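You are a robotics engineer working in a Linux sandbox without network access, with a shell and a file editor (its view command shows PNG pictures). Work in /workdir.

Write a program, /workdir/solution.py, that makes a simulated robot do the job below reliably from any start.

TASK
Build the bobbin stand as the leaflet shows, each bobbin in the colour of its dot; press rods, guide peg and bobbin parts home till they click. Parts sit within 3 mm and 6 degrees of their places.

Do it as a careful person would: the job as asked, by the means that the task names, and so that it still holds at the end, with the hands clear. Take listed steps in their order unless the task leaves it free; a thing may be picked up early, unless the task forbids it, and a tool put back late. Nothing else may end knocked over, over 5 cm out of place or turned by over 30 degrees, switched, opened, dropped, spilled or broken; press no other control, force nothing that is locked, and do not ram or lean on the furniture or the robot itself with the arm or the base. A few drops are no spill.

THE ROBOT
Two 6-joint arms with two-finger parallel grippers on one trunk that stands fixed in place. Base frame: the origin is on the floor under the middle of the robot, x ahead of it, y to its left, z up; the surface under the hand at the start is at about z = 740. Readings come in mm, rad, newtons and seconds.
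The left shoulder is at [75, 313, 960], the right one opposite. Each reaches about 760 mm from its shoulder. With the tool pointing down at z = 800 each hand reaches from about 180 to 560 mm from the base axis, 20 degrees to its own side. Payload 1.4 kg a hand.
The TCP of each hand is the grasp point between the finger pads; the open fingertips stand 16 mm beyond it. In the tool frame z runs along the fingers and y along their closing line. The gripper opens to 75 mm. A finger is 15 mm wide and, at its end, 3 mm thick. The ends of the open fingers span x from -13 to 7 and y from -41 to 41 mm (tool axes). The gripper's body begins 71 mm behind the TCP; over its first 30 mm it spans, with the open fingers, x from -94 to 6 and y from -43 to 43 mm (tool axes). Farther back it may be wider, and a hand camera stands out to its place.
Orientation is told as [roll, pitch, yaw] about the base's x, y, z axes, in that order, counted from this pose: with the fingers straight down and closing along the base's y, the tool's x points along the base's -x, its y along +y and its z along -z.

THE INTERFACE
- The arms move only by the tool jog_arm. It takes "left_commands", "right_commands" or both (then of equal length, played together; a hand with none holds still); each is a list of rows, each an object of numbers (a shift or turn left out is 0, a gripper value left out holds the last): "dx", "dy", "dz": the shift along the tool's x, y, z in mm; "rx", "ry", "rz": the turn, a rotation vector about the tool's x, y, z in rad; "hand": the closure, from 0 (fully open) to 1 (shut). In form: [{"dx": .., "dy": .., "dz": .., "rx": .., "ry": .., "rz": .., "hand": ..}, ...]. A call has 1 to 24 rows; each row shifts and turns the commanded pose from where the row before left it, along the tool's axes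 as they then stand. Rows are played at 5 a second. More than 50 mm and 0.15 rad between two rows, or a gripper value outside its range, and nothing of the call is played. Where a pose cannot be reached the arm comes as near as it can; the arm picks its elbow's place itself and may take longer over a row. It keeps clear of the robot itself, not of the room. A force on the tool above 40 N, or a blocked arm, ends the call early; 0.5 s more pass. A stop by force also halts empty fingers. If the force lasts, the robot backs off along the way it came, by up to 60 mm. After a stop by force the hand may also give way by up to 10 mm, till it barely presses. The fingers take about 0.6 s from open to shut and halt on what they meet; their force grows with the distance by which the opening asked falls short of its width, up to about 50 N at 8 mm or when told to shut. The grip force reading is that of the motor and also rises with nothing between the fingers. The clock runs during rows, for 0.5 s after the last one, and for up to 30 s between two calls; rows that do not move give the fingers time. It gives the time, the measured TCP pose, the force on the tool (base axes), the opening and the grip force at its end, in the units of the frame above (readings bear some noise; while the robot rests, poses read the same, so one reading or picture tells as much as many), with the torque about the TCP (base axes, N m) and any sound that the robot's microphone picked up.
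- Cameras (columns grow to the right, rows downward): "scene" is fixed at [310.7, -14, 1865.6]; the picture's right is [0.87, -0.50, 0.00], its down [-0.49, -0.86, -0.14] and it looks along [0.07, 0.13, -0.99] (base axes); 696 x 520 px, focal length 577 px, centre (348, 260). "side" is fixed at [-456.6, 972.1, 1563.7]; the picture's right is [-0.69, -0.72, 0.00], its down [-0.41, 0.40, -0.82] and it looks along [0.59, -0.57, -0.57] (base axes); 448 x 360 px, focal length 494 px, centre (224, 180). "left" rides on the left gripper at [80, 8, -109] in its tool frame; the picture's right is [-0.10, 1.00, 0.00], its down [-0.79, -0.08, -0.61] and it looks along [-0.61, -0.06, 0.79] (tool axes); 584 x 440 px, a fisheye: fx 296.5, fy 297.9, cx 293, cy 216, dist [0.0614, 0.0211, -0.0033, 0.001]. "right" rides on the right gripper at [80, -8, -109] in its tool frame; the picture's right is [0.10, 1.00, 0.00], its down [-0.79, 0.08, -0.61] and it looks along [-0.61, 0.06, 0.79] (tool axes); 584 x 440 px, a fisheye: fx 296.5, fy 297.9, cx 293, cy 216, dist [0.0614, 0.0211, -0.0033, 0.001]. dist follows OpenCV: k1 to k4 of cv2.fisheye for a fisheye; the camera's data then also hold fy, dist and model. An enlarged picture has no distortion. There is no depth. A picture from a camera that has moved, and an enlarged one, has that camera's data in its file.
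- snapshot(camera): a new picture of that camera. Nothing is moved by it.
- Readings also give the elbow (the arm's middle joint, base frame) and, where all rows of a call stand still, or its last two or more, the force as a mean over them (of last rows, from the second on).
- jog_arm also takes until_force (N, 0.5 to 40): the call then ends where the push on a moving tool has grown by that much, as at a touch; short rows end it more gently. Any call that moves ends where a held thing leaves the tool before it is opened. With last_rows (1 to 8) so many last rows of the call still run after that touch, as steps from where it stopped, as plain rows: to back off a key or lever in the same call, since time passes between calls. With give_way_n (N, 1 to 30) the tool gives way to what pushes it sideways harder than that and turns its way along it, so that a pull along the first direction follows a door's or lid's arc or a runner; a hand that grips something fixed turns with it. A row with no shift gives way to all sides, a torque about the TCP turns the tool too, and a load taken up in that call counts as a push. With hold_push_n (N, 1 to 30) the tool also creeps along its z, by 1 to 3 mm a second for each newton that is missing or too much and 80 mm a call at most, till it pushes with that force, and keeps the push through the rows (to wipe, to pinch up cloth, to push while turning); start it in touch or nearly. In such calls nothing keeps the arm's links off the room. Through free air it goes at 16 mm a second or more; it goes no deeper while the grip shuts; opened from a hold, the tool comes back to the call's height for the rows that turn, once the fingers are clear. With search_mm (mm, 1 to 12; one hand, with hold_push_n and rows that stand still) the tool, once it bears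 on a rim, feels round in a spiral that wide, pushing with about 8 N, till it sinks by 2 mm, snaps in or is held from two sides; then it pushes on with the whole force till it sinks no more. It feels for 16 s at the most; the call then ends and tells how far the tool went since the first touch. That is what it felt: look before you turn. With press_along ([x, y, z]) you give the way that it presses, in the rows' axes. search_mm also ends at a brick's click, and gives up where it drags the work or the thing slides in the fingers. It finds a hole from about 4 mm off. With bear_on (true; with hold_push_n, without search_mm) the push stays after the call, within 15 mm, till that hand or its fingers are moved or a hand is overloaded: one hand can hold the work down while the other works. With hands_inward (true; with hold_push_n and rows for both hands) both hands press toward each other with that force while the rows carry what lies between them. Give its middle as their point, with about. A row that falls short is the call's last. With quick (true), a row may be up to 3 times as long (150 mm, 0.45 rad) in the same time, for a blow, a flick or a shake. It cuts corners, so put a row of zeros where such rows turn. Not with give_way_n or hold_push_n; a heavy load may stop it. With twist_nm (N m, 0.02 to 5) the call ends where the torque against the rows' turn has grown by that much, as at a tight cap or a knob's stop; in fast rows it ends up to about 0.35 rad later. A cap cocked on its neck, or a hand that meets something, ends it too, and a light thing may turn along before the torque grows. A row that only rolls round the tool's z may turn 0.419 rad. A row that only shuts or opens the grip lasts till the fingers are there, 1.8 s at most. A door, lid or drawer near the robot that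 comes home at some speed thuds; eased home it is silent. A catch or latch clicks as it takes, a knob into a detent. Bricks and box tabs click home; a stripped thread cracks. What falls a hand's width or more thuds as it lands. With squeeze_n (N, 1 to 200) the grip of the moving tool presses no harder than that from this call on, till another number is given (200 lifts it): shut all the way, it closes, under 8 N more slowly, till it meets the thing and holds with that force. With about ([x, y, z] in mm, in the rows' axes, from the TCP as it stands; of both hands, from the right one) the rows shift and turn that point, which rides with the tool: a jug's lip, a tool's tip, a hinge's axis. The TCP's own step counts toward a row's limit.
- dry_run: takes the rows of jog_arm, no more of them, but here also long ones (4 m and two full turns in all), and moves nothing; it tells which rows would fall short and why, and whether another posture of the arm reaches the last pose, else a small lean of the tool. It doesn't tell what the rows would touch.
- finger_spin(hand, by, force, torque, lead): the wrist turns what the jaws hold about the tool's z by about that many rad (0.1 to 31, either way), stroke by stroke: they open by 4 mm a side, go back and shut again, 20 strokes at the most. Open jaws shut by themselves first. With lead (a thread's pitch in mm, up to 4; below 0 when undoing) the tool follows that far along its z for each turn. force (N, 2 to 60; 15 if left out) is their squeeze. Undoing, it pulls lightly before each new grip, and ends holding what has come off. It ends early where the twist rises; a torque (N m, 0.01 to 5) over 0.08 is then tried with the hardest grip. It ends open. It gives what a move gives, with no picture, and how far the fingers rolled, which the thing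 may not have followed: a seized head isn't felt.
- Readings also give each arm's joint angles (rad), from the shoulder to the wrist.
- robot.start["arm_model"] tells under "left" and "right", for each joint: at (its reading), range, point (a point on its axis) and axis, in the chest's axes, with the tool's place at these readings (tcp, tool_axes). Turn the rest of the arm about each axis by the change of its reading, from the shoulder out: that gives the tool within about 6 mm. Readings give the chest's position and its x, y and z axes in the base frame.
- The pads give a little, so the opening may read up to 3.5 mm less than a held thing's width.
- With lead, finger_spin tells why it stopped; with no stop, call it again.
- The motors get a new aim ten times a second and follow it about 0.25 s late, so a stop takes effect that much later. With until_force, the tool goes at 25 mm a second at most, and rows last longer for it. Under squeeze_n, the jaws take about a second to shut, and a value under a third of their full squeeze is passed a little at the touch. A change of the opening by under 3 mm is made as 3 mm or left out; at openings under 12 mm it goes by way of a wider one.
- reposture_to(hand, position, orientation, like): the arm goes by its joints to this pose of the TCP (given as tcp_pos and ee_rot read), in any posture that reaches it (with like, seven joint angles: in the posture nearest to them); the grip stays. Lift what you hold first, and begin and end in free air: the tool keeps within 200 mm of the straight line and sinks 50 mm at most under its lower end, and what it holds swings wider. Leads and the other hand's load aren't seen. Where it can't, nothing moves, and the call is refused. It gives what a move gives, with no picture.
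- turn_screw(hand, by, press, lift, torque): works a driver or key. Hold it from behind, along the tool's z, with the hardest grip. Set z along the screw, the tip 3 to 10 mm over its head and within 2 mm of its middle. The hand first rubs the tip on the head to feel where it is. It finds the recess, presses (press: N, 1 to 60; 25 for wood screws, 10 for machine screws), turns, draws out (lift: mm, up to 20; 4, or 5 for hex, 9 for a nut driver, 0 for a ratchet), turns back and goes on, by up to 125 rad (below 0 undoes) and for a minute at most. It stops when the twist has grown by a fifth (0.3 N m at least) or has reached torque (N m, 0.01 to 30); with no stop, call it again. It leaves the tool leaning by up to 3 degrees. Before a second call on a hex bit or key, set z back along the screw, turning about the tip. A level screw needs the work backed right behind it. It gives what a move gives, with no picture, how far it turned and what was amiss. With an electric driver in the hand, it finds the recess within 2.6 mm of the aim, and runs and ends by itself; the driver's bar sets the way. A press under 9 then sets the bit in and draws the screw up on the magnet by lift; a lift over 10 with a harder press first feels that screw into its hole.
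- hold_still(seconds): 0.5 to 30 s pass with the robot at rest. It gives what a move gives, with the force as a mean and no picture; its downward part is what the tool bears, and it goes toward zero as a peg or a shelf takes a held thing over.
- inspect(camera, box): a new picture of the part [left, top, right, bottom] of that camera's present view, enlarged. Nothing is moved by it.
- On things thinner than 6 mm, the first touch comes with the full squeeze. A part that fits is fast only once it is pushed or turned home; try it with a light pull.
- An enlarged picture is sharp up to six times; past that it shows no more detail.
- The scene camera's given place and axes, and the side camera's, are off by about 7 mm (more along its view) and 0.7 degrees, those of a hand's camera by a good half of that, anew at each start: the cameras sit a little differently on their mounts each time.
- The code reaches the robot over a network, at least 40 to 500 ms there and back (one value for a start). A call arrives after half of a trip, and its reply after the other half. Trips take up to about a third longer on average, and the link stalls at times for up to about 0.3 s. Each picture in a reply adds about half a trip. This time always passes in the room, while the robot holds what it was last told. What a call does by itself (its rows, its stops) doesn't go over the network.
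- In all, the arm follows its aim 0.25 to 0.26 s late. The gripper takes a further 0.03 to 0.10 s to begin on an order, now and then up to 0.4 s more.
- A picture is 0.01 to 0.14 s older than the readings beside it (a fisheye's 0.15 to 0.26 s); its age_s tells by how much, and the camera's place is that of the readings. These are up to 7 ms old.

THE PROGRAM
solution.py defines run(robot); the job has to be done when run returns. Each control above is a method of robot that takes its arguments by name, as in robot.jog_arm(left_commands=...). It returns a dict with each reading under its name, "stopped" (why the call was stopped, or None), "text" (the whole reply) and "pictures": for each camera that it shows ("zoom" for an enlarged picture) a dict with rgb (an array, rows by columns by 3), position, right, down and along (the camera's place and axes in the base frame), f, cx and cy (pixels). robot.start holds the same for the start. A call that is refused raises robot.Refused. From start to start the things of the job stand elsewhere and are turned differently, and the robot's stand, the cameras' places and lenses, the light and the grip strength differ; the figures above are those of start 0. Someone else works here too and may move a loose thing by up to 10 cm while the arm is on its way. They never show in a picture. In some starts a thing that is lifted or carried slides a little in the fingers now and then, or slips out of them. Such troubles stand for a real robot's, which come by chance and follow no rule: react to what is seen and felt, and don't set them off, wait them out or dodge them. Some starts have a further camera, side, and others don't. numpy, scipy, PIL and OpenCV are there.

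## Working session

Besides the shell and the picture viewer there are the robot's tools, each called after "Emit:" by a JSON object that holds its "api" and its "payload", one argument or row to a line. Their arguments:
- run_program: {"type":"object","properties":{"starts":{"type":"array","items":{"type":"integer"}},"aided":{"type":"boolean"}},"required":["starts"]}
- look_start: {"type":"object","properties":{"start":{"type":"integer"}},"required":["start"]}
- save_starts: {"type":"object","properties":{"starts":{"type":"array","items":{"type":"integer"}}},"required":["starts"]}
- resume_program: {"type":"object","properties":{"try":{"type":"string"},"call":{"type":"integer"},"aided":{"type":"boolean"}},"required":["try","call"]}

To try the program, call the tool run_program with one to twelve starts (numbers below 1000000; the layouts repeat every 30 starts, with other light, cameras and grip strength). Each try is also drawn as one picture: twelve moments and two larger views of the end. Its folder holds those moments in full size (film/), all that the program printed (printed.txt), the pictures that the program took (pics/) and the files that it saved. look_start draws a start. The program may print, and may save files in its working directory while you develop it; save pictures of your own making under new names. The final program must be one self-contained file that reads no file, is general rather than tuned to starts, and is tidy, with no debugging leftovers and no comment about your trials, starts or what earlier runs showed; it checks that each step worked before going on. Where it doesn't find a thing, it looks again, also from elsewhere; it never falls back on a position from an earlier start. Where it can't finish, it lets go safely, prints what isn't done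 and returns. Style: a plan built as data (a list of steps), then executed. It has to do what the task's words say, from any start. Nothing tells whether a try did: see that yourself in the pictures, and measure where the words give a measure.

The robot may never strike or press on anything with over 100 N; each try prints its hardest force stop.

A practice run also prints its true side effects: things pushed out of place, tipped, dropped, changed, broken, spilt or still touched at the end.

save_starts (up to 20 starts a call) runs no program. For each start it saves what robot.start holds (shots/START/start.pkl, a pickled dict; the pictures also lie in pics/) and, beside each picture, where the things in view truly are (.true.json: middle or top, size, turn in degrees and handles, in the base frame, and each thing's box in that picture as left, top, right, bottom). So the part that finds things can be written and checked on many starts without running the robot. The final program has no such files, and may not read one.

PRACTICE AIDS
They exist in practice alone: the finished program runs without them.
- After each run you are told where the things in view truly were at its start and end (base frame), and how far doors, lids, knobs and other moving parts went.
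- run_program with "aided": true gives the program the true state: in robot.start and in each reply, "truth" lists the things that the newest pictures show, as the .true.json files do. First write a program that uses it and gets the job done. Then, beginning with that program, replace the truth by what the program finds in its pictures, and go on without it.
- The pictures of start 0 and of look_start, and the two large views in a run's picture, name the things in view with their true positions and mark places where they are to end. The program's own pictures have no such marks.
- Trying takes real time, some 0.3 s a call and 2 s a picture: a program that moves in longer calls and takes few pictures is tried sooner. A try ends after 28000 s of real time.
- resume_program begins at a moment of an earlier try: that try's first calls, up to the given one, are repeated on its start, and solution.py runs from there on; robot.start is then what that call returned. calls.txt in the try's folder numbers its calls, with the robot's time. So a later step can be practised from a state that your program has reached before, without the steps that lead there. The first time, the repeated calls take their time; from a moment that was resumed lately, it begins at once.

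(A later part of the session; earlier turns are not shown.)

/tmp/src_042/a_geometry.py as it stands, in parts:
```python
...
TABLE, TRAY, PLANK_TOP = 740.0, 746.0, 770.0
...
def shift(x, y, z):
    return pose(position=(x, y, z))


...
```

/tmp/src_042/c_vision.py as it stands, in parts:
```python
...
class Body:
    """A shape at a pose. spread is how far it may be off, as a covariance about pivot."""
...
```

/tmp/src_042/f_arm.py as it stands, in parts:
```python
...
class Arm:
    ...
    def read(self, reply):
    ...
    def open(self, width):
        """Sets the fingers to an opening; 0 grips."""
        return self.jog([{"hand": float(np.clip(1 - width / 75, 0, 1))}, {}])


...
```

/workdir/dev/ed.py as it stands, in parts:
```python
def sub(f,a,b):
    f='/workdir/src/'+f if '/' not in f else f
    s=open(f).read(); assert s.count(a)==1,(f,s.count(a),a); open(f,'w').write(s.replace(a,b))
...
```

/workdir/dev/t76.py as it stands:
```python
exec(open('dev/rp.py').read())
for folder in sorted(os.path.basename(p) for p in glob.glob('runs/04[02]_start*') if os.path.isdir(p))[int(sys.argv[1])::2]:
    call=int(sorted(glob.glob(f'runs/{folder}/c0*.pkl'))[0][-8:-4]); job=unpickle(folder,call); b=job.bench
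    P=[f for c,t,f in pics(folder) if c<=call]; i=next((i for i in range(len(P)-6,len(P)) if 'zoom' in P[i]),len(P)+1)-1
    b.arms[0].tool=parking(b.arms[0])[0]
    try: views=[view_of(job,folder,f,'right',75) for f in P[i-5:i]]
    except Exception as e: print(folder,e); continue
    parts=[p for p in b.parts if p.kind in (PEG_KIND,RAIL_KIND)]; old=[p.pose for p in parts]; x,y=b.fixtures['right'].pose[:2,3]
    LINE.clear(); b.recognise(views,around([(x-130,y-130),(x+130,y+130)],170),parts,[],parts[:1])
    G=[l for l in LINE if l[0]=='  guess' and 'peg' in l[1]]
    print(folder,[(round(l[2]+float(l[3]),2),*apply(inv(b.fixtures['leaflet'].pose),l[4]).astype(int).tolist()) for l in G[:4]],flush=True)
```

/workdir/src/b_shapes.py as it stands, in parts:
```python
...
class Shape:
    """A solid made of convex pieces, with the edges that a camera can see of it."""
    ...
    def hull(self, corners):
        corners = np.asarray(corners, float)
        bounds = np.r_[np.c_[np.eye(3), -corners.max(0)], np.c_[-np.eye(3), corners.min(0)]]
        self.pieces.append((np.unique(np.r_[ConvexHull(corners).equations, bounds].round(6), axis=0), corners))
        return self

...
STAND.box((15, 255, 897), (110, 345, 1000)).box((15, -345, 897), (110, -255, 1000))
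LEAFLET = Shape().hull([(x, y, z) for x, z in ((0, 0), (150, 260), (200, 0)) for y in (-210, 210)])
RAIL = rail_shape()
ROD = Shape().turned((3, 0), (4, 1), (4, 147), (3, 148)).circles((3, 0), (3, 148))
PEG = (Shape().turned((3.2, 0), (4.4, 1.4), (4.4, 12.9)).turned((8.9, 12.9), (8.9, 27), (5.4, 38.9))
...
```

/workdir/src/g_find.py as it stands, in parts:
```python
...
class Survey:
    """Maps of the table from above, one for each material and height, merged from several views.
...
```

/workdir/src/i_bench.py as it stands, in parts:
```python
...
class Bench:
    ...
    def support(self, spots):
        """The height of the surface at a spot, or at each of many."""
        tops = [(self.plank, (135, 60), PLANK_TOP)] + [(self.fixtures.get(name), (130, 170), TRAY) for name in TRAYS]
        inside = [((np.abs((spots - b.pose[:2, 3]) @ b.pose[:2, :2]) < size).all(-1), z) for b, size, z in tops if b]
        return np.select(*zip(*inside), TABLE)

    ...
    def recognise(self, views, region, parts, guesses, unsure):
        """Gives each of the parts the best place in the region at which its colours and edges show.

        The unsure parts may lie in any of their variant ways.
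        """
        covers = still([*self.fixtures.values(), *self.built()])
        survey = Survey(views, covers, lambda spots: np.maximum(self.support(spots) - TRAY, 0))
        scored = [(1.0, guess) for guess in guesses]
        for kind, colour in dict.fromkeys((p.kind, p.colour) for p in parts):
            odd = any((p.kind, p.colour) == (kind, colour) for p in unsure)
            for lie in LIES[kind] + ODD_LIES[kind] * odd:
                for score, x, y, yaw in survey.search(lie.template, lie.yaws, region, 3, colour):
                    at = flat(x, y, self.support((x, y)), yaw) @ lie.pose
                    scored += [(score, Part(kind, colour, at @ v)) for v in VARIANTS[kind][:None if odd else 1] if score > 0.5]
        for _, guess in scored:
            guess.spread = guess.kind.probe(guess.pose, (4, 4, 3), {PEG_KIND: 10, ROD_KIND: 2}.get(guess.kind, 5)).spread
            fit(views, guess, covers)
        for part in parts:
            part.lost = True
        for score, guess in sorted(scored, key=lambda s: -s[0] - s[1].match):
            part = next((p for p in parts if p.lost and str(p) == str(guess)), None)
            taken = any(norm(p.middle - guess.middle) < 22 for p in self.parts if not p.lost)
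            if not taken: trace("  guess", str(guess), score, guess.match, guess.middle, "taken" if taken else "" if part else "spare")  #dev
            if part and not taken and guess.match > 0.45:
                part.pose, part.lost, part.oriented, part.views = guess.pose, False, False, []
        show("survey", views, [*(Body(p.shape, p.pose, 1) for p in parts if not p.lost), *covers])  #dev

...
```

```bash
cd /workdir && cat src/k_job.py src/hh_lies.py
```

```text
# ------------------------------------------------------------------- the job

# A step seats one part: seat is the place of its foot on the plank, gates are the heights of the
# rims that the foot has to pass on its way down, and force (N) is the most that it is pressed with.
# A keyed part clicks only when it is turned the right way.
Step = namedtuple("Step", "kind colour seat gates force clicks keyed", defaults=(32, True, False))
PLAN = [
    Step(PEG_KIND, None, PEG_HOLE - 13 * UP, [0]),
    *(Step(ROD_KIND, None, hole - 18 * UP, [0]) for hole in ROD_HOLES),
    *(Step(WHORL_KIND, colour, hole, [ROD_TOP], force=8, clicks=False) for colour, hole in zip(COLOURS, ROD_HOLES)),
    *(Step(CORE_KIND, colour, hole + 18 * UP, [ROD_TOP, 28]) for colour, hole in zip(COLOURS, ROD_HOLES)),
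    *(Step(END_KIND, colour, hole + 78 * UP, [ROD_TOP, 88], keyed=True) for colour, hole in zip(COLOURS, ROD_HOLES)),
    Step(RAIL_KIND, None, ROD_HOLES[1] + 118 * UP, [ROD_TOP], force=10, clicks=False),
]
Errand = namedtuple("Errand", "step part move")
MOVES_PER_STEP, PATIENCE = 14, 9000


def suits(part, step):
    return part.kind is step.kind and part.colour == step.colour


class Job:
    """Works through the plan, one errand of a hand at a time."""

    def __init__(self, robot):
        self.bench = Bench(Rig(robot), [Part(step.kind, step.colour) for step in PLAN])
        self.todo, self.unclicked, self.errand, self.stance, self.setbacks = list(PLAN), [], None, None, 0

    def seat(self, step):
        return Spot(self.bench.plank.pose @ shift(*step.seat), step.gates[0] - step.seat[2] + HOVER, step.force)

    def prepare(self):
        """Finds the plank, lets each arm learn its errors on it, and takes stock of the trays."""
        bench = self.bench
        persist(bench.find_plank)
        bench.find_leaflet()
        for arm in bench.arms:
            persist(bench.calibrate, arm)
            persist(bench.survey, arm)

    def work(self):
        moves = 0
        while self.todo:
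            if moves == MOVES_PER_STEP or self.bench.rig.time > PATIENCE:
                raise Trouble("too many attempts have failed")
            left = len(self.todo)
            try:
                self.advance()
            except Trouble as trouble:
                print(f"Trying again: {trouble}.")
                trace("TROUBLE", trouble)  #dev
                persist(self.recover)
            moves = moves + 1 if len(self.todo) == left else 0

    def advance(self):
        """Takes a part unless one is in hand, and brings it to its seat or to a resting place."""
        self.stance = None
        self.bench.find_plank()
        if not self.errand:
            errand = step, part, move = self.choose()
            trace("===", str(part), move.arm.name, move.score, tilt_of(move.pick.tool), tilt_of(move.place.tool), "seat" if move.target.force else "rest", self.bench.rig.reply["time"])  #dev
            self.errand, self.stance, self.setbacks = errand, move.pick, 0
            Hand(self.bench, move.arm).take(part, move, 0 if self.threaded(part.pose, step) else part.kind.lift)
            checkpoint(self)  #dev
        step, part, move = self.errand
        hand, target = Hand(self.bench, move.arm), self.seat(step) if move.target.force else move.target
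        if self.threaded(hand.where(), step):
            self.fit(hand, step, move.pick._replace(tool=move.arm.tool))
        else:
            place = self.stance = self.place_for(move, target)
            if not place or self.setbacks > 2:
                self.put_aside(hand)
            elif target.force:
                self.fit(hand, step, place)
            else:
                hand.set_down(place.tool, place.opening, part.kind.lift)
        self.errand = None
        checkpoint(self)  #dev

    def choose(self):
        """The next errand: a part on its way to a seat of the present stage, or one that is in the way of it."""
        bench, kind = self.bench, self.todo[0].kind
        side = next(SIDES[name] for name, tray in TRAYS.items() if kind in tray.kinds)
        stage = sorted((s for s in self.todo if s.kind is kind), key=lambda s: -norm(self.seat(s).pose[:3, 3] - column(side)))
        for part in bench.loose():
            if part.kind is kind and part.lost:
                seats = [self.seat(s).pose for s in stage if suits(part, s)]
                seats = [seat for seat in seats if norm(seat[:2, 3] - part.whereabouts) < 60]
                bench.hunt(part, [Part(kind, part.colour, shift(0, 0, up) @ seat) for seat in seats for up in (0, 9)])
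        pairs = [(step, part) for step in stage for part in bench.loose() if suits(part, step)]
        pairs.sort(key=lambda pair: not self.threaded(pair[1].pose, pair[0]))
        for step, part in pairs:
            if kind is CORE_KIND and not part.oriented and not self.threaded(part.pose, step):
                bench.orient(part)
            planner = bench.planner(part)
            if self.threaded(part.pose, step):
                picks = planner.stances(Spot(part.pose, 14, step.force))
                move = planner.move(picks, picks, self.seat(step))
            elif part.overturned:
                move = planner.to_rest(planner.stances(part.spot), bench.rests(part))
            else:
                move = planner.first_move(planner.stances(part.spot), self.seat(step), bench.rests(part))
            if move:
                return Errand(step, part, move)
        for _, part in pairs:
            for blocker in bench.blockers(part):
                step, planner = next(s for s in self.todo if suits(blocker, s)), bench.planner(blocker)
                move = planner.by_rest(planner.stances(blocker.spot), self.seat(step), bench.rests(blocker, part))
                if move:
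                    return Errand(step, blocker, move)
        pairs[0][1].lost = True
        raise Trouble(f"there is no way to take the {pairs[0][1]}")

    def threaded(self, at, step):
        """Whether a part with the pose at already stands on the axis of a step's seat."""
        ends = apply(inv(self.seat(step).pose) @ at, [(0, 0, 0), 2 * step.kind.middle])
        return norm(ends[:, :2], axis=1).max() < 9 and ends[:, 2].min() < step.gates[0] - step.seat[2] - 2

    def place_for(self, move, target):
        """The planned stance at the target, or a new one after a setback, if the part has slid or if the target has moved."""
        arm = move.arm
        changes = untwist(inv(move.grasp.pose) @ arm.load.pose), untwist(inv(move.target.pose) @ target.pose)
        if not self.setbacks and all(norm(change[:3]) < 4 and norm(change[3:]) < 0.1 for change in changes):
            return move.place._replace(tool=move.place.tool @ move.grasp.pose @ inv(arm.load.pose))
        return self.bench.planner(arm.held, holder=arm).stances(target).get(0)

    def guide(self, hand, step, near):
        """A guide to that pose of the held part on its seat which is most like a given one."""
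        return Guide(hand, step, min(self.seat(step).pose @ step.kind.turns, key=lambda T: norm(T[:3, :3] - near[:3, :3])))

    def fit(self, hand, step, place):
        """Seats the part in a hand, lets go of it and checks that it sits right."""
        part, guide = hand.arm.held, self.guide(hand, step, place.tool @ hand.arm.load.pose)
        try:
            if not self.threaded(hand.where(), step):
                guide.hover()
            guide.lead()
        finally:
            if guide.clicked:
                self.tick_off(step, part, guide.goal(0))
        part.pose, part.views = guide.goal(0), []
        hand.release(place.opening)
        if not guide.clicked:
            guide.verify()
            self.tick_off(step, part, part.pose)
            self.unclicked += [part] * step.clicks
        print("seated", part, guide.clicked, round(self.bench.rig.time))  #dev

    def tick_off(self, step, part, at):
        part.pose, part.seated = at, True
        self.todo = [other for other in self.todo if other is not step]

    def put_aside(self, hand):
        """Sets a held part down on a free spot, or lets it go as close above one as the hand can get."""
        arm, part = hand.arm, hand.arm.held
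        planner = self.bench.planner(part, holder=arm)
        for up, lies in itertools.product((0, 10, 25, 50, 90), (None, poised(part.kind, hand.where()[:3, :3], [3]))):
            for rest in self.bench.rests(part, lies=lies):
                place = planner.stances(rest._replace(pose=shift(0, 0, up) @ rest.pose)).get(0)
                if place:
                    hand.set_down(place.tool, place.opening, part.kind.lift)
                    part.pose, part.lost = rest.pose, True
                    return
        raise Trouble(f"there is no place to set the {part} down")

    def recover(self):
        """Notes which stance did not work, and frees the hand from a part that has slipped out or is on the stand."""
        self.setbacks += 1
        if self.stance:
            self.bench.flops.append(self.stance.tool)
        if not self.errand:
            return
        step, part, move = self.errand
        arm, hand = move.arm, Hand(self.bench, move.arm)
        with contextlib.suppress(Trouble):
            self.bench.park(arm.other)
        if arm.held and part.seated:
            arm.straight(arm.tool, step=5)
            hand.release(arm.width + 14)
        elif arm.held and arm.width < 3:
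            part.near, part.pose, part.lost = hand.where()[:2, 3], None, True
            hand.release(20)
        elif arm.held:
            self.guide(hand, step, hand.where()).break_off()
        if not arm.held:
            self.errand = None

    def stand_clear(self):
        """Sets down whatever is still held and takes both hands away."""
        for arm in self.bench.arms:
            with contextlib.suppress(Trouble):
                if arm.held:
                    persist(self.put_aside, Hand(self.bench, arm))
        for arm in self.bench.arms:
            with contextlib.suppress(Trouble):
                persist(self.bench.park, arm)
            if not arm.held:
                arm.open(75)


def persist(action, *arguments):
    """Does something, trying up to three times."""
    for tries_left in (2, 1, 0):
        try:
            return action(*arguments)
        except Trouble as trouble:
            trace("TROUBLE", trouble)  #dev
            if not tries_left:
                raise
            print(f"Trying again: {trouble}.")


def run(robot):
    job = Job(robot)
    try:
        job.prepare()
        checkpoint(job)  #dev
        job.work()
    except Trouble as trouble:
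        print(f"Giving up: {trouble}.")
    job.stand_clear()
    for step in job.todo:
        print(f"Not done: the {Part(step.kind, step.colour)} is not fitted.")
    for part in job.unclicked:
        print(f"Not done: the {part} is in its place but has not clicked.")
    if not job.todo and not job.unclicked:
        print("The bobbin stand is built.")


# ------------------------------------------------------ how loose parts rest

Lie = namedtuple("Lie", "pose yaws template")
ON_SIDE = pose(rot(EY * np.pi / 2))
HUB, DISC_FACE, AROUND_DISC = ring(8.5, n=8), ring(24), ring(37)
LIES = {
    WHORL_KIND: [Lie(np.eye(4), [0], [(None, 762, DISC_FACE, 1), (None, 762, AROUND_DISC, -0.8), ("white", 774, HUB, -0.7)])],
    END_KIND: [Lie(np.eye(4), [0], [(None, 762, DISC_FACE, 0.75), (None, 762, AROUND_DISC, -0.8), ("white", 774, HUB, 0.35)])],
    CORE_KIND: [Lie(np.eye(4), [0], [(None, 805, ring(12.5), 1), (None, 805, ring(26), -1)]),
                Lie(shift(-35, 0, 16.5) @ ON_SIDE, degrees(0, 180, 7.5),
                    [(None, 762, np.r_[patch(22, 11, 5, 3), patch(31, 6, 2, 2)], 1), (None, 762, border(41, 23, 6, 3), -1)])],
    PEG_KIND: [Lie(shift(-30, 0, 9) @ ON_SIDE, degrees(0, 360, 10),
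                   [("ivory", 756, np.r_[patch(4, 5, 2, 2, (-11, 0)), patch(3, 5, 2, 2, (23, 0)), patch(6, 2, 3, 2, (6, 0))], 1),
                    ("ivory", 756, border(31, 15, 7, 2, (5, 0)), -1)])],
    RAIL_KIND: [Lie(np.eye(4), degrees(0, 180, 2), [("beech", 762, patch(101, 7, 14, 2), 1), ("beech", 762, patch(95, 20, 10, 2), -0.6),
                                                    ("beech", 762, patch(113, 5, 2, 2), -0.4)])],
    ROD_KIND: [Lie(shift(-74, 0, 4) @ ON_SIDE, degrees(0, 180, 2), [("steel", 748, patch(70, 1.5, 14, 2), 1),
                                                                    ("steel", 748, border(84, 12, 10, 1), -1)])]}


def raised(lie, up):
    return Lie(shift(0, 0, up) @ lie.pose, lie.yaws, [(what, height + up, *rest) for what, height, *rest in lie.template])


# How a part may also come to lie after a fall: a disc on its rim, the peg on an end, a long part across other things.
ON_RIM = Lie(shift(-DISC_MIDDLE, 0, 30) @ ON_SIDE, degrees(0, 180, 10), [(None, 774, patch(1, 22, 2, 7), 1), (None, 774, border(27, 40, 4, 4), -1)])
ON_END = Lie(np.eye(4), [0], [("ivory", 792, ring(5), 1), ("ivory", 792, ring(19), -1)])
ODD_LIES = {WHORL_KIND: [ON_RIM], END_KIND: [ON_RIM], PEG_KIND: [ON_END], CORE_KIND: [],
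            ROD_KIND: [raised(*LIES[ROD_KIND], 26)], RAIL_KIND: [raised(*LIES[RAIL_KIND], up) for up in (13, 26)]}

# Other ways in which a part may lie when, from above, it seems to lie in the first one.
TUMBLED = [hinged(DISC_MIDDLE, (x, y, 0)) @ hinged(DISC_MIDDLE, EX * flip) for flip in (0, np.pi) for x, y in [(0, 0), *ring(0.45, n=6)]]
VARIANTS = {
    WHORL_KIND: TUMBLED, END_KIND: TUMBLED, CORE_KIND: [np.eye(4)],
    RAIL_KIND: [shift(along, 0, 0) @ roll for along in (0, -13, 13, -26, 26) for roll in ROLLS],
    PEG_KIND: [shift(0, 0, along) @ hinged(37, EX * flip) for along in (0, -12, 12) for flip in (0, np.pi)],
    ROD_KIND: [np.eye(4), *(hinged(74 + 74 * np.sign(pitch), EY * pitch) for pitch in (-0.3, -0.18, -0.07, 0.07, 0.18, 0.3))]}


def poised(kind, turn, heights):
    """Ways to hold a part with any turn, its lowest point at some heights over the table."""
    at = pose(turn) @ shift(*-kind.middle)
    return [Lie(shift(0, 0, up - apply(at, kind.shape.corners)[:, 2].min()) @ at, degrees(0, 360, 40), None) for up in heights]


def righting(kind, at):
    """Ways to let go of an overturned part, leaning so far that it tips over the right way; failing that, a disc is only moved."""
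    if kind is RAIL_KIND:
        return poised(kind, rot(EX * (angle(at[:3, 2], UP) - 1.0)), (4, 8, 14, 22))
    return poised(kind, rot(EY * np.radians(72)), (2, 10, 18, 26, 34)) + [poised(kind, rot(EY * np.pi), [0])[0]._replace(yaws=[0])]
```

```bash
cd /workdir && cat dev/rp.py && cat src/b_shapes.py | sed -n 1,75p
```

```text
# replay helpers: views of recorded pictures with the camera poses that the program believed
exec(open('dev/lib.py').read()); exec(open('dev/trace.py').read()); exec(open('dev/xt.py').read().split('run_=run')[0]); exec(open('dev/pics.py').read())
import json,sys
from PIL import Image
LINE=[]
def trace(*a): LINE.append(a)
SHOWN=[]
def show(tag,views,bodies): SHOWN.append((tag,views,[copy.copy(b) for b in bodies]))
def load(f):
    pic=json.load(open(f[:-4]+'.json')); pic['rgb']=np.array(Image.open(f).convert('RGB')); return pic
def told_mount(name):
    s=1 if name=='left' else -1
    pic=json.load(open(f'start0/pics/000_{name}.json'))
    T=pose(Rotation.from_euler("xyz",{'left':[0.012,0,-0.002],'right':[0.002,0,0.002]}[name]).as_matrix()@FINGERS_DOWN,{'left':[235.8,489.6,968.7],'right':[264.2,-69.0,969.2]}[name])
    return inv(T)@pose(orthogonal(np.array([pic[k] for k in ("right","down","along")]).T),pic['position'])
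def calls(folder): return {int(l.split()[0]):l for l in open(f'runs/{folder}/calls.txt') if l[0].isdigit()}
def start_mount(folder,name):
    pic=json.load(open(f'runs/{folder}/pics/000_{name}.json')); return pic
def view_of(job,folder,f,name,width=None):
    b=job.bench; a=next(a for a in b.arms if a.name==name); pic=load(f)
    cam=pose(orthogonal(np.array([pic[k] for k in ("right","down","along")]).T),pic['position'])
    a.q=joints(a.side,cam@inv(told_mount(name))); a.fix=UNFIXED; a.rebase(np.zeros(6))
    if width is not None: a.width=width
    return View(pic,a.tool@a.model.mount,[x.body() for x in b.arms],a.lens.mat)
def ims(items,out='/tmp/s.png',cols=3):
    sys.path.insert(0,'dev'); from sheet import sheet
    sheet([draw(v,b) for v,b in items],out,cols)


# -------------------------------------------------------------------- shapes

class Shape:
    """A solid made of convex pieces, with the edges that a camera can see of it."""

    def __init__(self):
        self.pieces, self.rings, self.lines, self.flanks, self.creases = [], [], [], [], []

    def hull(self, corners):
        corners = np.asarray(corners, float)
        bounds = np.r_[np.c_[np.eye(3), -corners.max(0)], np.c_[-np.eye(3), corners.min(0)]]
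        self.pieces.append((np.unique(np.r_[ConvexHull(corners).equations, bounds].round(6), axis=0), corners))
        return self

    def box(self, low, high, edges=True):
        corners = np.array(list(itertools.product(*zip(low, high))), float)
        if edges:
            self.lines += [(a, b) for a, b in itertools.combinations(corners, 2) if (a != b).sum() == 1]
        return self.hull(corners)

    def frame(self, x, y, z):
        corners = np.array([(-x, -y, z), (x, -y, z), (x, y, z), (-x, y, z)], float)
        self.lines += list(zip(corners, np.roll(corners, 1, 0)))
        return self

    def turned(self, *profile):
        """Adds a convex piece of revolution about z, given by (radius, height) from below."""
        self.flanks += list(zip(profile, profile[1:]))
        self.creases += list(zip(profile, profile[1:], profile[2:]))
        return self.hull(np.vstack([circle((0, 0, z), r, 20)[0] for r, z in profile]))

    def circles(self, *rings, at=(0, 0)):
        self.rings += [(np.array([*at, z], float), r) for r, z in rings]
        return self

    def edges(self, eye, step):
        """Points and tangents along all edges and along the outline as seen from eye."""
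        found = [circle(c, r, max(12, int(2 * np.pi * r / step))) for c, r in self.rings]
        for below, (r, z), above in self.creases:
            if not any(c[2] == z and radius == r for c, radius in self.rings):
                points, tangents = circle(UP * z, r, max(12, int(2 * np.pi * r / step)))
                out, up = points[:, :2] @ eye[:2] / r - r, eye[2] - z
                turning = np.prod([out * (z1 - z) - up * (r1 - r) for r1, z1 in (below, above)], 0) > 0
                found.append((points[turning], tangents[turning]))
        lines = list(self.lines)
        for (r0, z0), (r1, z1) in self.flanks:
            cosine = (r0 + (r1 - r0) / (z1 - z0) * (eye[2] - z0)) / max(norm(eye[:2]), 1e-6)
            if abs(cosine) < 1 and z1 - z0 > 1.5:
                for a in heading(eye) + np.arccos(cosine) * np.array([-1, 1]):
                    lines.append([np.array([r * np.cos(a), r * np.sin(a), z]) for r, z in ((r0, z0), (r1, z1))])
        for a, b in lines:
            n = max(2, int(norm(b - a) / step))
            found.append((a + np.outer((np.arange(n) + 0.5) / n, b - a), np.tile(unit(b - a), (n, 1))))
        return tuple(np.vstack(part) for part in zip(*found))

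    def hides(self, eye, points, grow=0.0):
        """Which of the points lie behind the solid as seen from eye."""
        hidden = np.zeros(len(points), bool)
        rays = points - eye
        for planes, _ in self.pieces:
            outside, slope = planes[:, :3] @ eye + planes[:, 3] - grow, rays @ planes[:, :3].T
            meet = -outside / np.where(np.abs(slope) < 1e-9, 1e-9, slope)
            enter = np.where(slope < 0, meet, 0).max(1)
            hidden |= enter < np.minimum(np.where(slope < 0, 1, meet).min(1), 1)
        return hidden

    def gap(self, points, enough):
        """A lower bound of the distance to the nearest of the points, or enough if that is less."""
        for planes, corners in self.pieces:
            near = points[((points > corners.min(0) - enough) & (points < corners.max(0) + enough)).all(1)]
            if len(near):
                enough = min(enough, (near @ planes[:, :3].T + planes[:, 3]).max(1).min())
        return enough
```

```bash
cd /workdir && cat src/j_hands.py
```

```text
# --------------------------------------------------- taking and fitting parts

PECKS = np.r_[[(0, 0), (0, 0)], ring(1.1, n=3), ring(2.0, n=4)]
STAR = np.r_[[(0, 0)], ring(1, n=6)[[0, 3, 1, 4, 2, 5]], [(0, 0)]] @ np.eye(2, 3)
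STROKE, TURNING_HEIGHT, LIGHT_PUSH = 0.52, 5.0, 2.0


class Hand:
    """What an arm does with a part."""

    def __init__(self, bench, arm):
        self.bench, self.arm = bench, arm

    def where(self):
        """The held part's pose by the arm's readings."""
        return self.arm.tool @ self.arm.load.pose

    def take(self, part, move, rise):
        arm, bench = self.arm, self.bench
        part.pose, hold = move.pick.tool @ move.grasp.pose, inv(move.grasp.pose)
        bench.set_fingers(arm, move.pick.opening)
        bench.make_room(arm, move.pick.tool, shift(0, 0, rise) @ move.pick.tool)
        ready = move.pick.tool @ shift(0, 0, -BACK_OFF)
        bench.travel(arm, ready)
        self.make_sure(part, hold)
        try:
            self.approach(part, hold)
            arm.open(0)
            trace("grip", arm.width, arm.force)  #dev
            if not -5 < arm.width - move.grasp.width < 3:
                raise Trouble(f"the grip on the {part} is {arm.width:.0f} mm wide")
        except Trouble:
            part.lost = True
            arm.open(move.pick.opening)
            arm.straight(ready, step=8)
            raise
        arm.held, arm.load = part, Load(part.shape, inv(arm.tool) @ part.pose)
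        check(arm.straight(shift(0, 0, rise) @ arm.tool, step=5))
        self.feel()

    def make_sure(self, part, hold):
        """Checks from nearby that a part and those around it lie as they did when the hold was planned."""
        planned = part.pose
        self.bench.relocate(self.arm, part)
        if norm(untwist(inv(planned) @ part.pose)[3:]) > 0.12 or leeway(self.arm.model.rough(part.pose @ hold)) < 0.03:
            raise Trouble(f"the {part} lies otherwise than it seemed")

    def approach(self, part, hold):
        """Brings the open fingers around a part, looking again as they get nearer."""
        arm = self.arm
        arm.settle(part.pose @ hold @ shift(0, 0, -24), 2.0)
        self.bench.sharpen(arm, part, 2, 3)
        arm.settle(part.pose @ hold @ shift(0, 0, -9), 1.3)
        arm.settle(part.pose @ hold, 1.0, tries=4)

    def feel(self):
        """Finds how the held part sits in the fingers."""
        self.check_grip()
        best = self.inspect(self.where())
        if best.match < 0.5 or evidence(best) < 22:
            best = max(best, self.inspect(self.grope()), key=evidence)
        if evidence(best) > 22:
            self.arm.load = Load(best.shape, inv(self.arm.tool) @ best.pose)

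    def probe(self, at, mm, turn):
        """A body for the held part, which may have slid and pivoted between the pads."""
        latitude = spread((mm, 0.7, mm), (1.5, turn, 1.5), self.arm.tool[:3, :3])
        return Body(self.arm.load.shape, at, latitude, apply(inv(at), self.arm.tool[:3, 3]))

    def inspect(self, at):
        """The held part as an enlarged picture shows it near the pose at."""
        view, probes = self.arm.look(apply(at, self.arm.load.shape.corners)), []
        for wide in (1, 3):
            probes.append(self.probe(at, 2 * wide, 4 * wide))
            align([view], probes[-1:], reaches=(16 + 8 * wide, 8, 3, 2), search=True)
            trace("feel", probes[-1].match, probes[-1].seen, deg(untwist(inv(self.arm.tool) @ probes[-1].pose @ inv(self.arm.load.pose))))  #dev
            if probes[-1].match > 0.65:
                break
        best = slid([view], self.arm.held.kind, max(probes, key=lambda probe: probe.match - 0.08 * probes.index(probe)), at)
        show("feel", [view], [best])  #dev
        return best

    def grope(self):
        """The likeliest pose of a held part that has shifted far between the pads."""
        arm, view = self.arm, self.arm.look()
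        shifts = itertools.product((-14, 0, 14), (-14, 0, 14), degrees(-45, 46, 15))
        probes = [self.probe(arm.tool @ shift(x, 0, z) @ hinged(10, EY * turn) @ arm.load.pose, 5, 6) for x, z, turn in shifts]
        for probe in probes:
            align([view], [probe], reaches=(18, 5, 2), search=True)
        trace("grope", np.sort([evidence(p) for p in probes])[::-1][:6].round(), deg(untwist(inv(arm.tool) @ max(probes, key=evidence).pose @ inv(arm.load.pose))))  #dev
        return max(probes, key=evidence).pose

    def check_grip(self):
        if self.arm.width < 3:
            raise Trouble(f"the {self.arm.held} has slipped from the fingers")

    def set_down(self, tool, opening, rise):
        """Lets go of the held part at a pose of the tool."""
        arm, part = self.arm, self.arm.held
        self.bench.make_room(arm, tool)
        self.bench.travel(arm, shift(0, 0, rise) @ tool)
        self.check_grip()
        arm.straight(shift(0, 0, -2.5) @ tool, step=4, rest=1)
        part.pose, part.lost, part.views = tool @ arm.load.pose, part.overturned, []
        self.release(opening)

    def release(self, opening):
        arm = self.arm
        arm.open(opening)
        arm.held = arm.load = None
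        check(arm.straight(arm.tool @ shift(0, 0, -12), step=4))
        check(arm.straight(arm.tool @ shift(0, 0, 12 - BACK_OFF), step=12))


class Guide:
    """Leads a held part down onto its seat. Heights count from the seat."""

    def __init__(self, hand, step, planned):
        self.hand, self.bench, self.arm, self.part = hand, hand.bench, hand.arm, hand.arm.held
        self.step, self.planned, self.gates = step, planned, [gate - step.seat[2] for gate in step.gates]
        self.foot = UP * self.part.kind.height * (planned[2, 2] < 0)
        self.feet = self.foot + np.outer((-88, 88) if self.part.kind is RAIL_KIND else (0,), EX)
        self.seat, self.clicks, self.way, self.force = apply(planned, self.foot), self.arm.rig.clicks, 0, 0
        self.part.pose = planned

    @property
    def clicked(self):
        return self.arm.rig.clicks > self.clicks

    def goal(self, height, aside=(0, 0)):
        turn = self.planned[:3, :3]
        if self.part.kind is not RAIL_KIND:
            turn = swing(self.part.pose[:3, 2], self.planned[:3, 2]) @ self.part.pose[:3, :3]
        return pose(turn, self.seat + (*aside, height) - turn @ self.foot)

    def tool(self, height, aside=(0, 0)):
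        return self.goal(height, aside) @ inv(self.arm.load.pose)

    def offset(self):
        """Where the foot is, counted from the seat."""
        return apply(self.hand.where(), self.foot) - self.seat

    def height(self):
        return self.offset()[2]

    def passes(self, height):
        """The poses that the tool will pass or aim at from a height on."""
        arm, home = self.arm, self.tool(0)
        strained = arm.model.strained(arm.posture(home), apply(arm.load.pose, self.foot), -0.8 * self.step.force * UP)
        way_down = [self.tool(h) for h in np.linspace(height, 0, int(height / 45) + 2)]
        return [*way_down, arm.model.tool(strained), home @ shift(0, 0, -BACK_OFF)]

    def hover(self):
        top = self.tool(self.gates[0] + HOVER)
        self.bench.make_room(self.arm, *self.passes(self.gates[0] + HOVER))
        self.bench.travel(self.arm, top)
        self.hand.feel()

    def watch(self, height):
        """Has the other hand look at where the foot comes to a height."""
        across = 12 * unit(self.arm.tool[:3, 0] * (1, 1, 0))
        mouths = apply(self.goal(height), self.feet)
        points = np.array([mouth + side * across + up * UP for mouth in mouths for side in (-1, 1) for up in (2, 12, 24)])
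        self.bench.watch(self.arm.other, points, self.passes(height + 4))

    def look(self, height):
        """Measures with both hands' cameras where the part is in the fingers and over the stand."""
        arm = self.arm
        for again in (False, True):
            if again:
                self.hand.feel()
            self.hand.check_grip()
            focus = np.r_[apply(self.hand.where(), self.part.shape.corners), apply(self.goal(height - 20), self.feet)]
            probe = self.bench.measure(self.part, self.hand.where(), focus)
            if probe.match > 0.45:
                break
        else:
            raise Trouble(f"the {self.part} is not to be seen in the fingers")
        trace("  in hand", deg(untwist(inv(arm.tool) @ probe.pose @ inv(arm.load.pose))))  #dev
        self.part.pose, arm.load = probe.pose, Load(probe.shape, inv(arm.tool) @ probe.pose)
        trace("  offset", apply(probe.pose, self.feet) - apply(self.planned, self.feet), np.degrees(probe.pose[:2, 2]))  #dev

    def sink(self, height):
        """Goes down to a height, looking again whenever the part meets with resistance."""
        for _ in range(5):
            if self.height() < height + 4 or not self.arm.straight(self.tool(height), step=12, until_force=12)["stopped"]:
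                return
            self.look(self.height())
        raise Trouble(f"the {self.part} catches on its way down")

    def thread(self, height):
        """Brings the foot past a rim at a height, pecking round about if it catches."""
        arm = self.arm
        self.watch(height)
        if height + 12 < self.height() < height + HOVER + 10:
            self.look(height)
        self.sink(height + 6)
        for attempt, aside in enumerate(PECKS):
            if attempt % 2 == 0 or attempt == 1:
                self.look(height)
            arm.settle(self.tool(height + 2.5, aside), 1.0 if height == self.gates[0] else 1.8, apply(arm.load.pose, self.feet))
            if self.dip(height, aside):
                return
            check(arm.straight(self.tool(height + 5, self.offset()[:2]), self.tool(height + 5, aside), step=4))
        raise Trouble(f"the {self.part} does not go in")

    def astray(self):
        return norm(self.offset()[:2]) > 7.5

    def dip(self, rim, aside):
        """Tries to get the foot past a rim, gently at first and then with a growing push; tells whether it did."""
        for depth in (4, 8):
            check(self.arm.straight(self.tool(rim - depth, aside), step=1.5))
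            trace("  dip", rim - depth, self.height(), self.arm.force)  #dev
            if self.height() > rim - 1.5:
                break
        if self.height() > rim - 5:
            for force, sway in ((1.5, 2), (5, 2), (8, 2.5)):
                if self.height() > rim - 5 and not self.clicked and not self.astray():
                    self.bear(force, sway, aside)
            self.ease()
        return self.height() < rim - 4 and not self.astray() or self.clicked

    def bear(self, force, sway=0.0, aside=None):
        """Pushes the foot straight down, and sways it to all sides meanwhile (both in N)."""
        arm, offset = self.arm, self.offset()
        tool, foot = self.tool(offset[2], offset[:2] if aside is None else aside), apply(arm.load.pose, self.foot)
        if force > self.force and norm(offset[:2]) > 12:
            raise Trouble(f"the {self.part} is not over its place")
        if force > self.force and self.bench.room_to_press(arm, tool, foot, force) < 0:
            raise Trouble(f"there is no room to press the {self.part}")
        self.force = force
        check(arm.push(tool, foot, *((sway * STAR if sway else np.zeros((1, 3))) - force * UP)))
        trace("  bear", force, sway, self.offset(), arm.force, self.clicked)  #dev

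    def ease(self):
        while self.force > LIGHT_PUSH:
            self.bear(max(self.force - 8, LIGHT_PUSH))

    def press(self, sway, probing):
        """Pushes the part home with a growing force and eases off again; when probing, only if it stands proud at first."""
        check(self.arm.straight(self.tool(max(self.height() - 12, 0)), step=3, rest=1))
        for force in range(4, self.step.force + 1, 4):
            if self.clicked or force == 8 and probing and self.height() < 2.2:
                break
            self.bear(force, sway * (force <= 8))
        self.ease()

    def about(self, turn):
        return shift(*self.seat) @ flat(0, 0, 0, turn) @ shift(*-self.seat)

    def free_turn(self, way):
        """How far the hand can go round the seat one way."""
        clutter, model = self.bench.clutter(), self.arm.model
        for turn in np.linspace(0, 2 * STROKE, 9):
            tools = [self.about(way * (turn + STROKE / 4)) @ self.tool(height) for height in (0, TURNING_HEIGHT)]
            if any(leeway(model.rough(T)) < 0.08 or clutter.slack(model, T, self.arm.width + 14, enough=2) < 1 for T in tools):
                break
        return turn

    def orbit(self, turn, height):
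        self.part.pose = self.about(turn) @ self.part.pose
        check(self.arm.straight(self.tool(height), step=6))

    def turn_on(self):
        """Raises the part a little and turns it on, from a new grip farther back if the hand has no room."""
        arm, rooms = self.arm, {way: self.free_turn(way) for way in (1, -1)}
        way = self.way = self.way or max(rooms, key=rooms.get)
        back = min(rooms[-way], STROKE) * (rooms[way] < 0.45 * STROKE)
        ahead = min(back + rooms[way], STROKE)
        trace("  turn on", rooms[1], rooms[-1], way, back, ahead)  #dev
        self.bench.make_room(arm, *(self.about(way * turn) @ self.tool(0) for turn in np.linspace(-back, max(ahead - back, 0), 5)))
        if back:
            arm.open(arm.width + 14)
            try:
                self.orbit(-way * back, self.height())
                arm.settle(self.tool(0), 1.5)
            finally:
                arm.open(0)
            self.hand.feel()
        check(arm.straight(self.tool(TURNING_HEIGHT), step=3))
        self.orbit(way * ahead, TURNING_HEIGHT)
        self.watch(0)
        self.look(0)

    def lead(self):
        """Threads the part and presses it home. A keyed part that sinks in without a click is turned till its key takes."""
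        jams, turns, proud = 0, 0, False
        for attempt in itertools.count():
            for gate in self.gates:
                if self.height() > gate - 2.5:
                    self.thread(gate)
            if self.height() > 20:
                self.watch(0)
                self.sink(12)
                self.look(0)
            self.press(sway=1.5 * proud * jams, probing=self.step.keyed and not proud)
            if self.clicked:
                return
            self.look(0)
            proud = self.height() > 1.5
            jams += proud
            if jams == 3:
                break
            if proud:
                continue
            if self.step.keyed and turns < 6:
                turns += 1
                self.turn_on()
            elif attempt or not self.step.clicks:
                return
        if self.height() > 2:
            raise Trouble(f"the {self.part} does not go home")

    def verify(self):
        """Checks by sight that a part which has been let go sits on its seat."""
        part, home = self.part, self.part.pose
        probe = self.bench.measure(part, home, apply(home, part.shape.corners))
        miss = norm(apply(probe.pose, self.feet) - apply(home, self.feet), axis=1).max()
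        trace("verify", str(part), probe.match, miss, np.degrees(angle(probe.pose[:3, 2], home[:3, 2])))  #dev
        if probe.match < 0.4 or miss > 2.6 or angle(probe.pose[:3, 2], home[:3, 2]) > 0.09:
            part.pose, part.lost = probe.pose, probe.match < 0.4
            raise Trouble(f"the {part} does not sit in its place")

    def break_off(self):
        """Lifts a part that is barely in clear of the stand; one that is threaded is lowered and let go."""
        arm, top = self.arm, self.gates[0]
        if norm(self.offset()[:2]) > 15 or self.height() > top + 12:
            return
        deep = self.height() < top - 9 and not self.astray()
        with contextlib.suppress(Trouble):
            arm.straight(arm.tool, step=5)
            arm.straight(shift(0, 0, (0 if deep else top + 15) - self.height()) @ arm.tool, step=5, until_force=8 if deep else 15)
        if self.height() < top - 2:
            self.part.pose, self.part.lost, self.part.views = self.hand.where(), self.height() > 12, []
            self.hand.release(arm.width + 14)
```

```bash
cd /workdir && python - <<'E'
exec(open('dev/ed.py').read())
sub('src/i_bench.py','''        survey = Survey(views, covers, lambda spots: np.maximum(self.support(spots) - TRAY, 0))
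''','''        fringe = Body(LEAFLET, self.fixtures["leaflet"].pose @ shift(-20, 0, 0))
        survey = Survey(views, [*covers, fringe], lambda spots: np.maximum(self.support(spots) - TRAY, 0))
''')
E
(timeout 560 python dev/t76.py 0 > /tmp/o0.txt 2>&1 &) ; timeout 560 python dev/t76.py 1 > /tmp/o1.txt 2>&1; sleep 5; cat /tmp/o0.txt /tmp/o1.txt; grep -n "RIGHTING\|slid_down" src/*.py dev/fake.py
```

```text
040_start30 [(1.82, -390, -257, 12), (1.4, -2, -71, 9), (1.38, -2, -50, 9), (1.34, 0, -67, 8)]
040_start32 [(1.44, -263, -142, 17), (1.27, 7, -54, 10), (1.23, 7, -39, 9), (1.23, 6, -28, 8)]
040_start35 [(1.42, -94, -281, 9), (1.22, -130, -274, 31), (1.21, -126, -272, 20), (1.21, -90, -250, 9)]
040_start39 [(1.55, -325, -251, 12), (1.44, 8, -47, 10), (1.34, 7, -46, 10), (1.33, 7, -20, 11)]
040_start43 [(1.55, -61, -356, 14), (1.25, -74, -377, 15), (1.12, 30, -189, 10), (1.02, -5, -207, 54)]
040_start48 [(1.6, -174, -491, 14), (1.23, -28, -409, 49), (1.18, -167, -515, 14), (1.13, -32, -409, 63)]
042_start61 [(1.7, -131, -424, 12), (1.21, -122, -404, 14)]
042_start65 [(1.45, -97, -284, 10), (1.14, -91, -257, 9), (1.02, 26, -209, 10), (0.95, -92, -256, 11)]
042_start68 [(1.74, -342, -532, 12), (1.35, -351, -509, 14), (1.27, 8, -136, 11), (1.26, 11, -193, 8)]
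042_start72 [(1.73, -329, -324, 16), (1.38, 3, -167, 9), (1.33, 1, -177, 10), (1.33, 1, -179, 10)]
042_start75 [(1.71, -98, -322, 12), (1.39, 8, -76, 10), (1.31, 2, -36, 10), (1.31, 4, -47, 10)]
042_start77 [(1.8, -310, -263, 12), (1.16, -336, -244, 14), (1.15, -327, -248, 14), (1.15, -15, -266, 44)]
040_start31 [(1.49, -136, -430, 15), (1.21, -124, -407, 15), (1.1, -58, -420, 25), (1.03, -56, -423, 48)]
040_start33 [(1.51, -436, -507, 12), (1.14, -155, -211, 60), (1.09, -158, -213, 72), (1.07, -457, -496, 8)]
040_start37 [(1.47, -52, -251, 16), (1.43, 7, -157, 10), (1.38, -65, -257, 46), (1.36, 11, -185, 9)]
040_start41 [(1.85, -327, -451, 11), (1.37, -351, -468, 37), (1.34, -350, -468, 48), (1.31, -350, -468, 26)]
040_start44 [(1.59, -306, -245, 14), (1.43, 13, -187, 9), (1.39, 15, -198, 9), (1.32, 12, -184, 8)]
040_start49 [(1.77, -435, -327, 12), (1.32, -2, -136, 12), (1.29, -5, -182, 8), (1.28, -407, -335, 14)]
042_start64 [(1.76, -361, -324, 12), (1.49, 2, -33, 9), (1.4, 5, -43, 11), (1.36, 11, -187, 9)]
042_start66 [(1.78, -195, -342, 11), (1.29, -189, -321, 16), (1.23, -189, -304, 36), (1.2, -188, -301, 61)]
042_start70 [(1.31, 13, -189, 8), (1.21, 12, -122, 9), (1.19, -3, -144, 42), (1.18, -3, -193, 43)]
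042_start73 [(1.55, -57, -357, 15), (1.53, 13, -24, 9), (1.46, -70, -379, 14), (1.35, 11, -35, 10)]
042_start76 [(1.78, -83, -319, 15), (1.38, -17, 32, 56), (1.38, 0, 71, 10), (1.37, -105, -321, 23)]
042_start78 [(1.66, -180, -473, 14), (1.17, -175, -497, 14), (0.84, -175, -497, 14), (0.83, -179, -440, 14)]
```

```bash
cd /workdir && sed -n 170,188p src/b_shapes.py && python - <<'E'
exec(open('dev/ed.py').read())
sub('src/i_bench.py','''        fringe = Body(LEAFLET, self.fixtures["leaflet"].pose @ shift(-20, 0, 0))
        survey = Survey(views, [*covers, fringe], lambda spots: np.maximum(self.support(spots) - TRAY, 0))
''','''        fringe = [Body(FRINGE, self.fixtures["leaflet"].pose @ shift(0, y, 0)) for y in range(-180, 181, 60)]
        survey = Survey(views, covers + fringe, lambda spots: np.maximum(self.support(spots) - TRAY, 0))
''')
sub('src/b_shapes.py','''for y in (-210, 210)])
''','''for y in (-210, 210)])
FRINGE = Shape().hull([(x, y, z) for x, z in ((-12, 0), (33, 78), (60, 0)) for y in (-40, 40)])
''')
E
(timeout 560 python dev/t76.py 0 > /tmp/o0.txt 2>&1 &) ; timeout 560 python dev/t76.py 1 > /tmp/o1.txt 2>&1; sleep 5; cat /tmp/o0.txt /tmp/o1.txt
```

```text
FINGER, PALM = finger_pieces(Shape()), palm_shape()
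PLANK = plank_shape()
DISC_TRAY = tray_shape()
CORE_TRAY = tray_shape().box((-92, 106, 6), (92, 134, 30))
RACK_HOLES = [np.array([x, 120.0, 6]) for x in (-80, -30, 20, 80)]
STAND = Shape().box((20, -435, 800), (165, 435, 897)).box((-90, -45, 897), (10, 45, 1300))
STAND.box((15, 255, 897), (110, 345, 1000)).box((15, -345, 897), (110, -255, 1000))
LEAFLET = Shape().hull([(x, y, z) for x, z in ((0, 0), (150, 260), (200, 0)) for y in (-210, 210)])
RAIL = rail_shape()
ROD = Shape().turned((3, 0), (4, 1), (4, 147), (3, 148)).circles((3, 0), (3, 148))
PEG = (Shape().turned((3.2, 0), (4.4, 1.4), (4.4, 12.9)).turned((8.9, 12.9), (8.9, 27), (5.4, 38.9))
       .turned((5.4, 38.9), (8.9, 51.4), (8.9, 56.5), (7.3, 59.3), (4, 60.7), (1, 61)).circles((3.2, 0), (4.4, 1.4), (8.9, 12.9)))
WHORL = (disc(Shape()).turned((20, 0), (20, 4), (17, 10)).turned((7.8, 18), (7.8, 26.8), (6.6, 28))
         .circles((20, 0), (7.8, 18), (7.8, 26.8), (5, 28)))
END = (disc(Shape()).turned((6.6, 0), (7.8, 1.2), (7.8, 10)).turned((12.2, 18), (12.2, 29), (11.2, 30))
       .circles((6.6, 0), (12.2, 18), (12.2, 29), (5.4, 30)))
CORE = (Shape().turned((11.5, 0), (12, 0.5), (12, 69.5), (11.5, 70)).turned((15.9, 8), (16.55, 8.7), (16.55, 61.3), (15.9, 62))
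        .circles((12, 0.5), (8.6, 0), (15.9, 8), (15.9, 62), (12, 69.5), (8.6, 70)))
040_start30 [(1.82, -390, -257, 12), (1.04, -179, -72, 30), (1.02, -406, -240, 13), (0.99, -183, -69, 19)]
040_start32 [(1.44, -263, -142, 17), (1.14, -260, 19, 48), (1.13, -265, 51, 37), (1.13, -260, 17, 59)]
040_start35 [(1.42, -94, -281, 9), (1.22, -130, -274, 31), (1.21, -126, -272, 20), (1.21, -90, -250, 9)]
040_start39 [(1.55, -325, -251, 12), (1.15, -164, -139, 44), (1.08, -163, -140, 43), (1.01, -165, -140, 18)]
040_start43 [(1.55, -61, -356, 14), (1.25, -74, -377, 15), (0.92, -43, -340, 9), (0.83, -507, -657, 9)]
040_start48 [(1.6, -174, -491, 14), (1.23, -28, -409, 49), (1.18, -167, -515, 14), (1.13, -32, -409, 63)]
042_start61 [(1.7, -131, -424, 12), (1.21, -122, -404, 14)]
042_start65 [(1.45, -97, -284, 10), (1.14, -91, -257, 9), (0.95, -92, -256, 11), (0.87, -92, -249, 8)]
042_start68 [(1.74, -342, -532, 12), (1.35, -351, -509, 14), (1.02, -353, -508, 14), (1.0, -359, -502, 15)]
042_start72 [(1.73, -329, -324, 16), (1.2, -313, -302, 14), (0.97, -287, -308, 12), (0.92, -350, -340, 15)]
042_start75 [(1.71, -98, -322, 12), (1.07, -124, -301, 14), (1.04, -99, -325, 35), (1.0, -98, -324, 38)]
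042_start77 [(1.8, -310, -263, 12), (1.16, -336, -244, 14), (1.15, -327, -248, 14), (1.15, -15, -266, 44)]
040_start31 [(1.49, -136, -430, 15), (1.21, -124, -407, 15), (1.1, -58, -420, 25), (1.03, -56, -423, 48)]
040_start33 [(1.51, -436, -507, 12), (1.14, -155, -211, 60), (1.09, -158, -213, 72), (1.07, -457, -496, 8)]
040_start37 [(1.47, -52, -251, 16), (1.38, -65, -257, 46), (1.29, -64, -259, 48), (1.29, -65, -257, 36)]
040_start41 [(1.85, -327, -451, 11), (1.37, -351, -468, 37), (1.34, -350, -468, 48), (1.31, -350, -468, 26)]
040_start44 [(1.59, -306, -245, 14), (1.27, -311, -237, 34), (1.17, -311, -237, 36), (1.16, -314, -239, 47)]
040_start49 [(1.77, -435, -327, 12), (1.28, -407, -335, 14), (1.03, -458, -324, 13), (0.96, -416, -337, 24)]
042_start64 [(1.76, -361, -324, 12), (1.23, -113, -292, 21), (1.15, -389, -351, 15), (1.03, -356, -331, 35)]
042_start66 [(1.78, -195, -342, 11), (1.29, -189, -321, 16), (1.23, -189, -304, 36), (1.2, -188, -301, 61)]
042_start70 [(1.08, -110, -374, 23), (0.93, -111, -373, 47), (0.87, -109, -368, 60), (0.83, -103, -373, 49)]
042_start73 [(1.55, -57, -357, 15), (1.46, -70, -379, 14), (1.15, -71, -378, 15), (1.15, -71, -377, 15)]
042_start76 [(1.78, -83, -319, 15), (1.37, -105, -321, 23), (1.24, -100, -322, 50), (1.23, -101, -323, 60)]
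042_start78 [(1.66, -180, -473, 14), (1.17, -175, -497, 14), (0.84, -175, -497, 14), (0.83, -179, -440, 14)]
```

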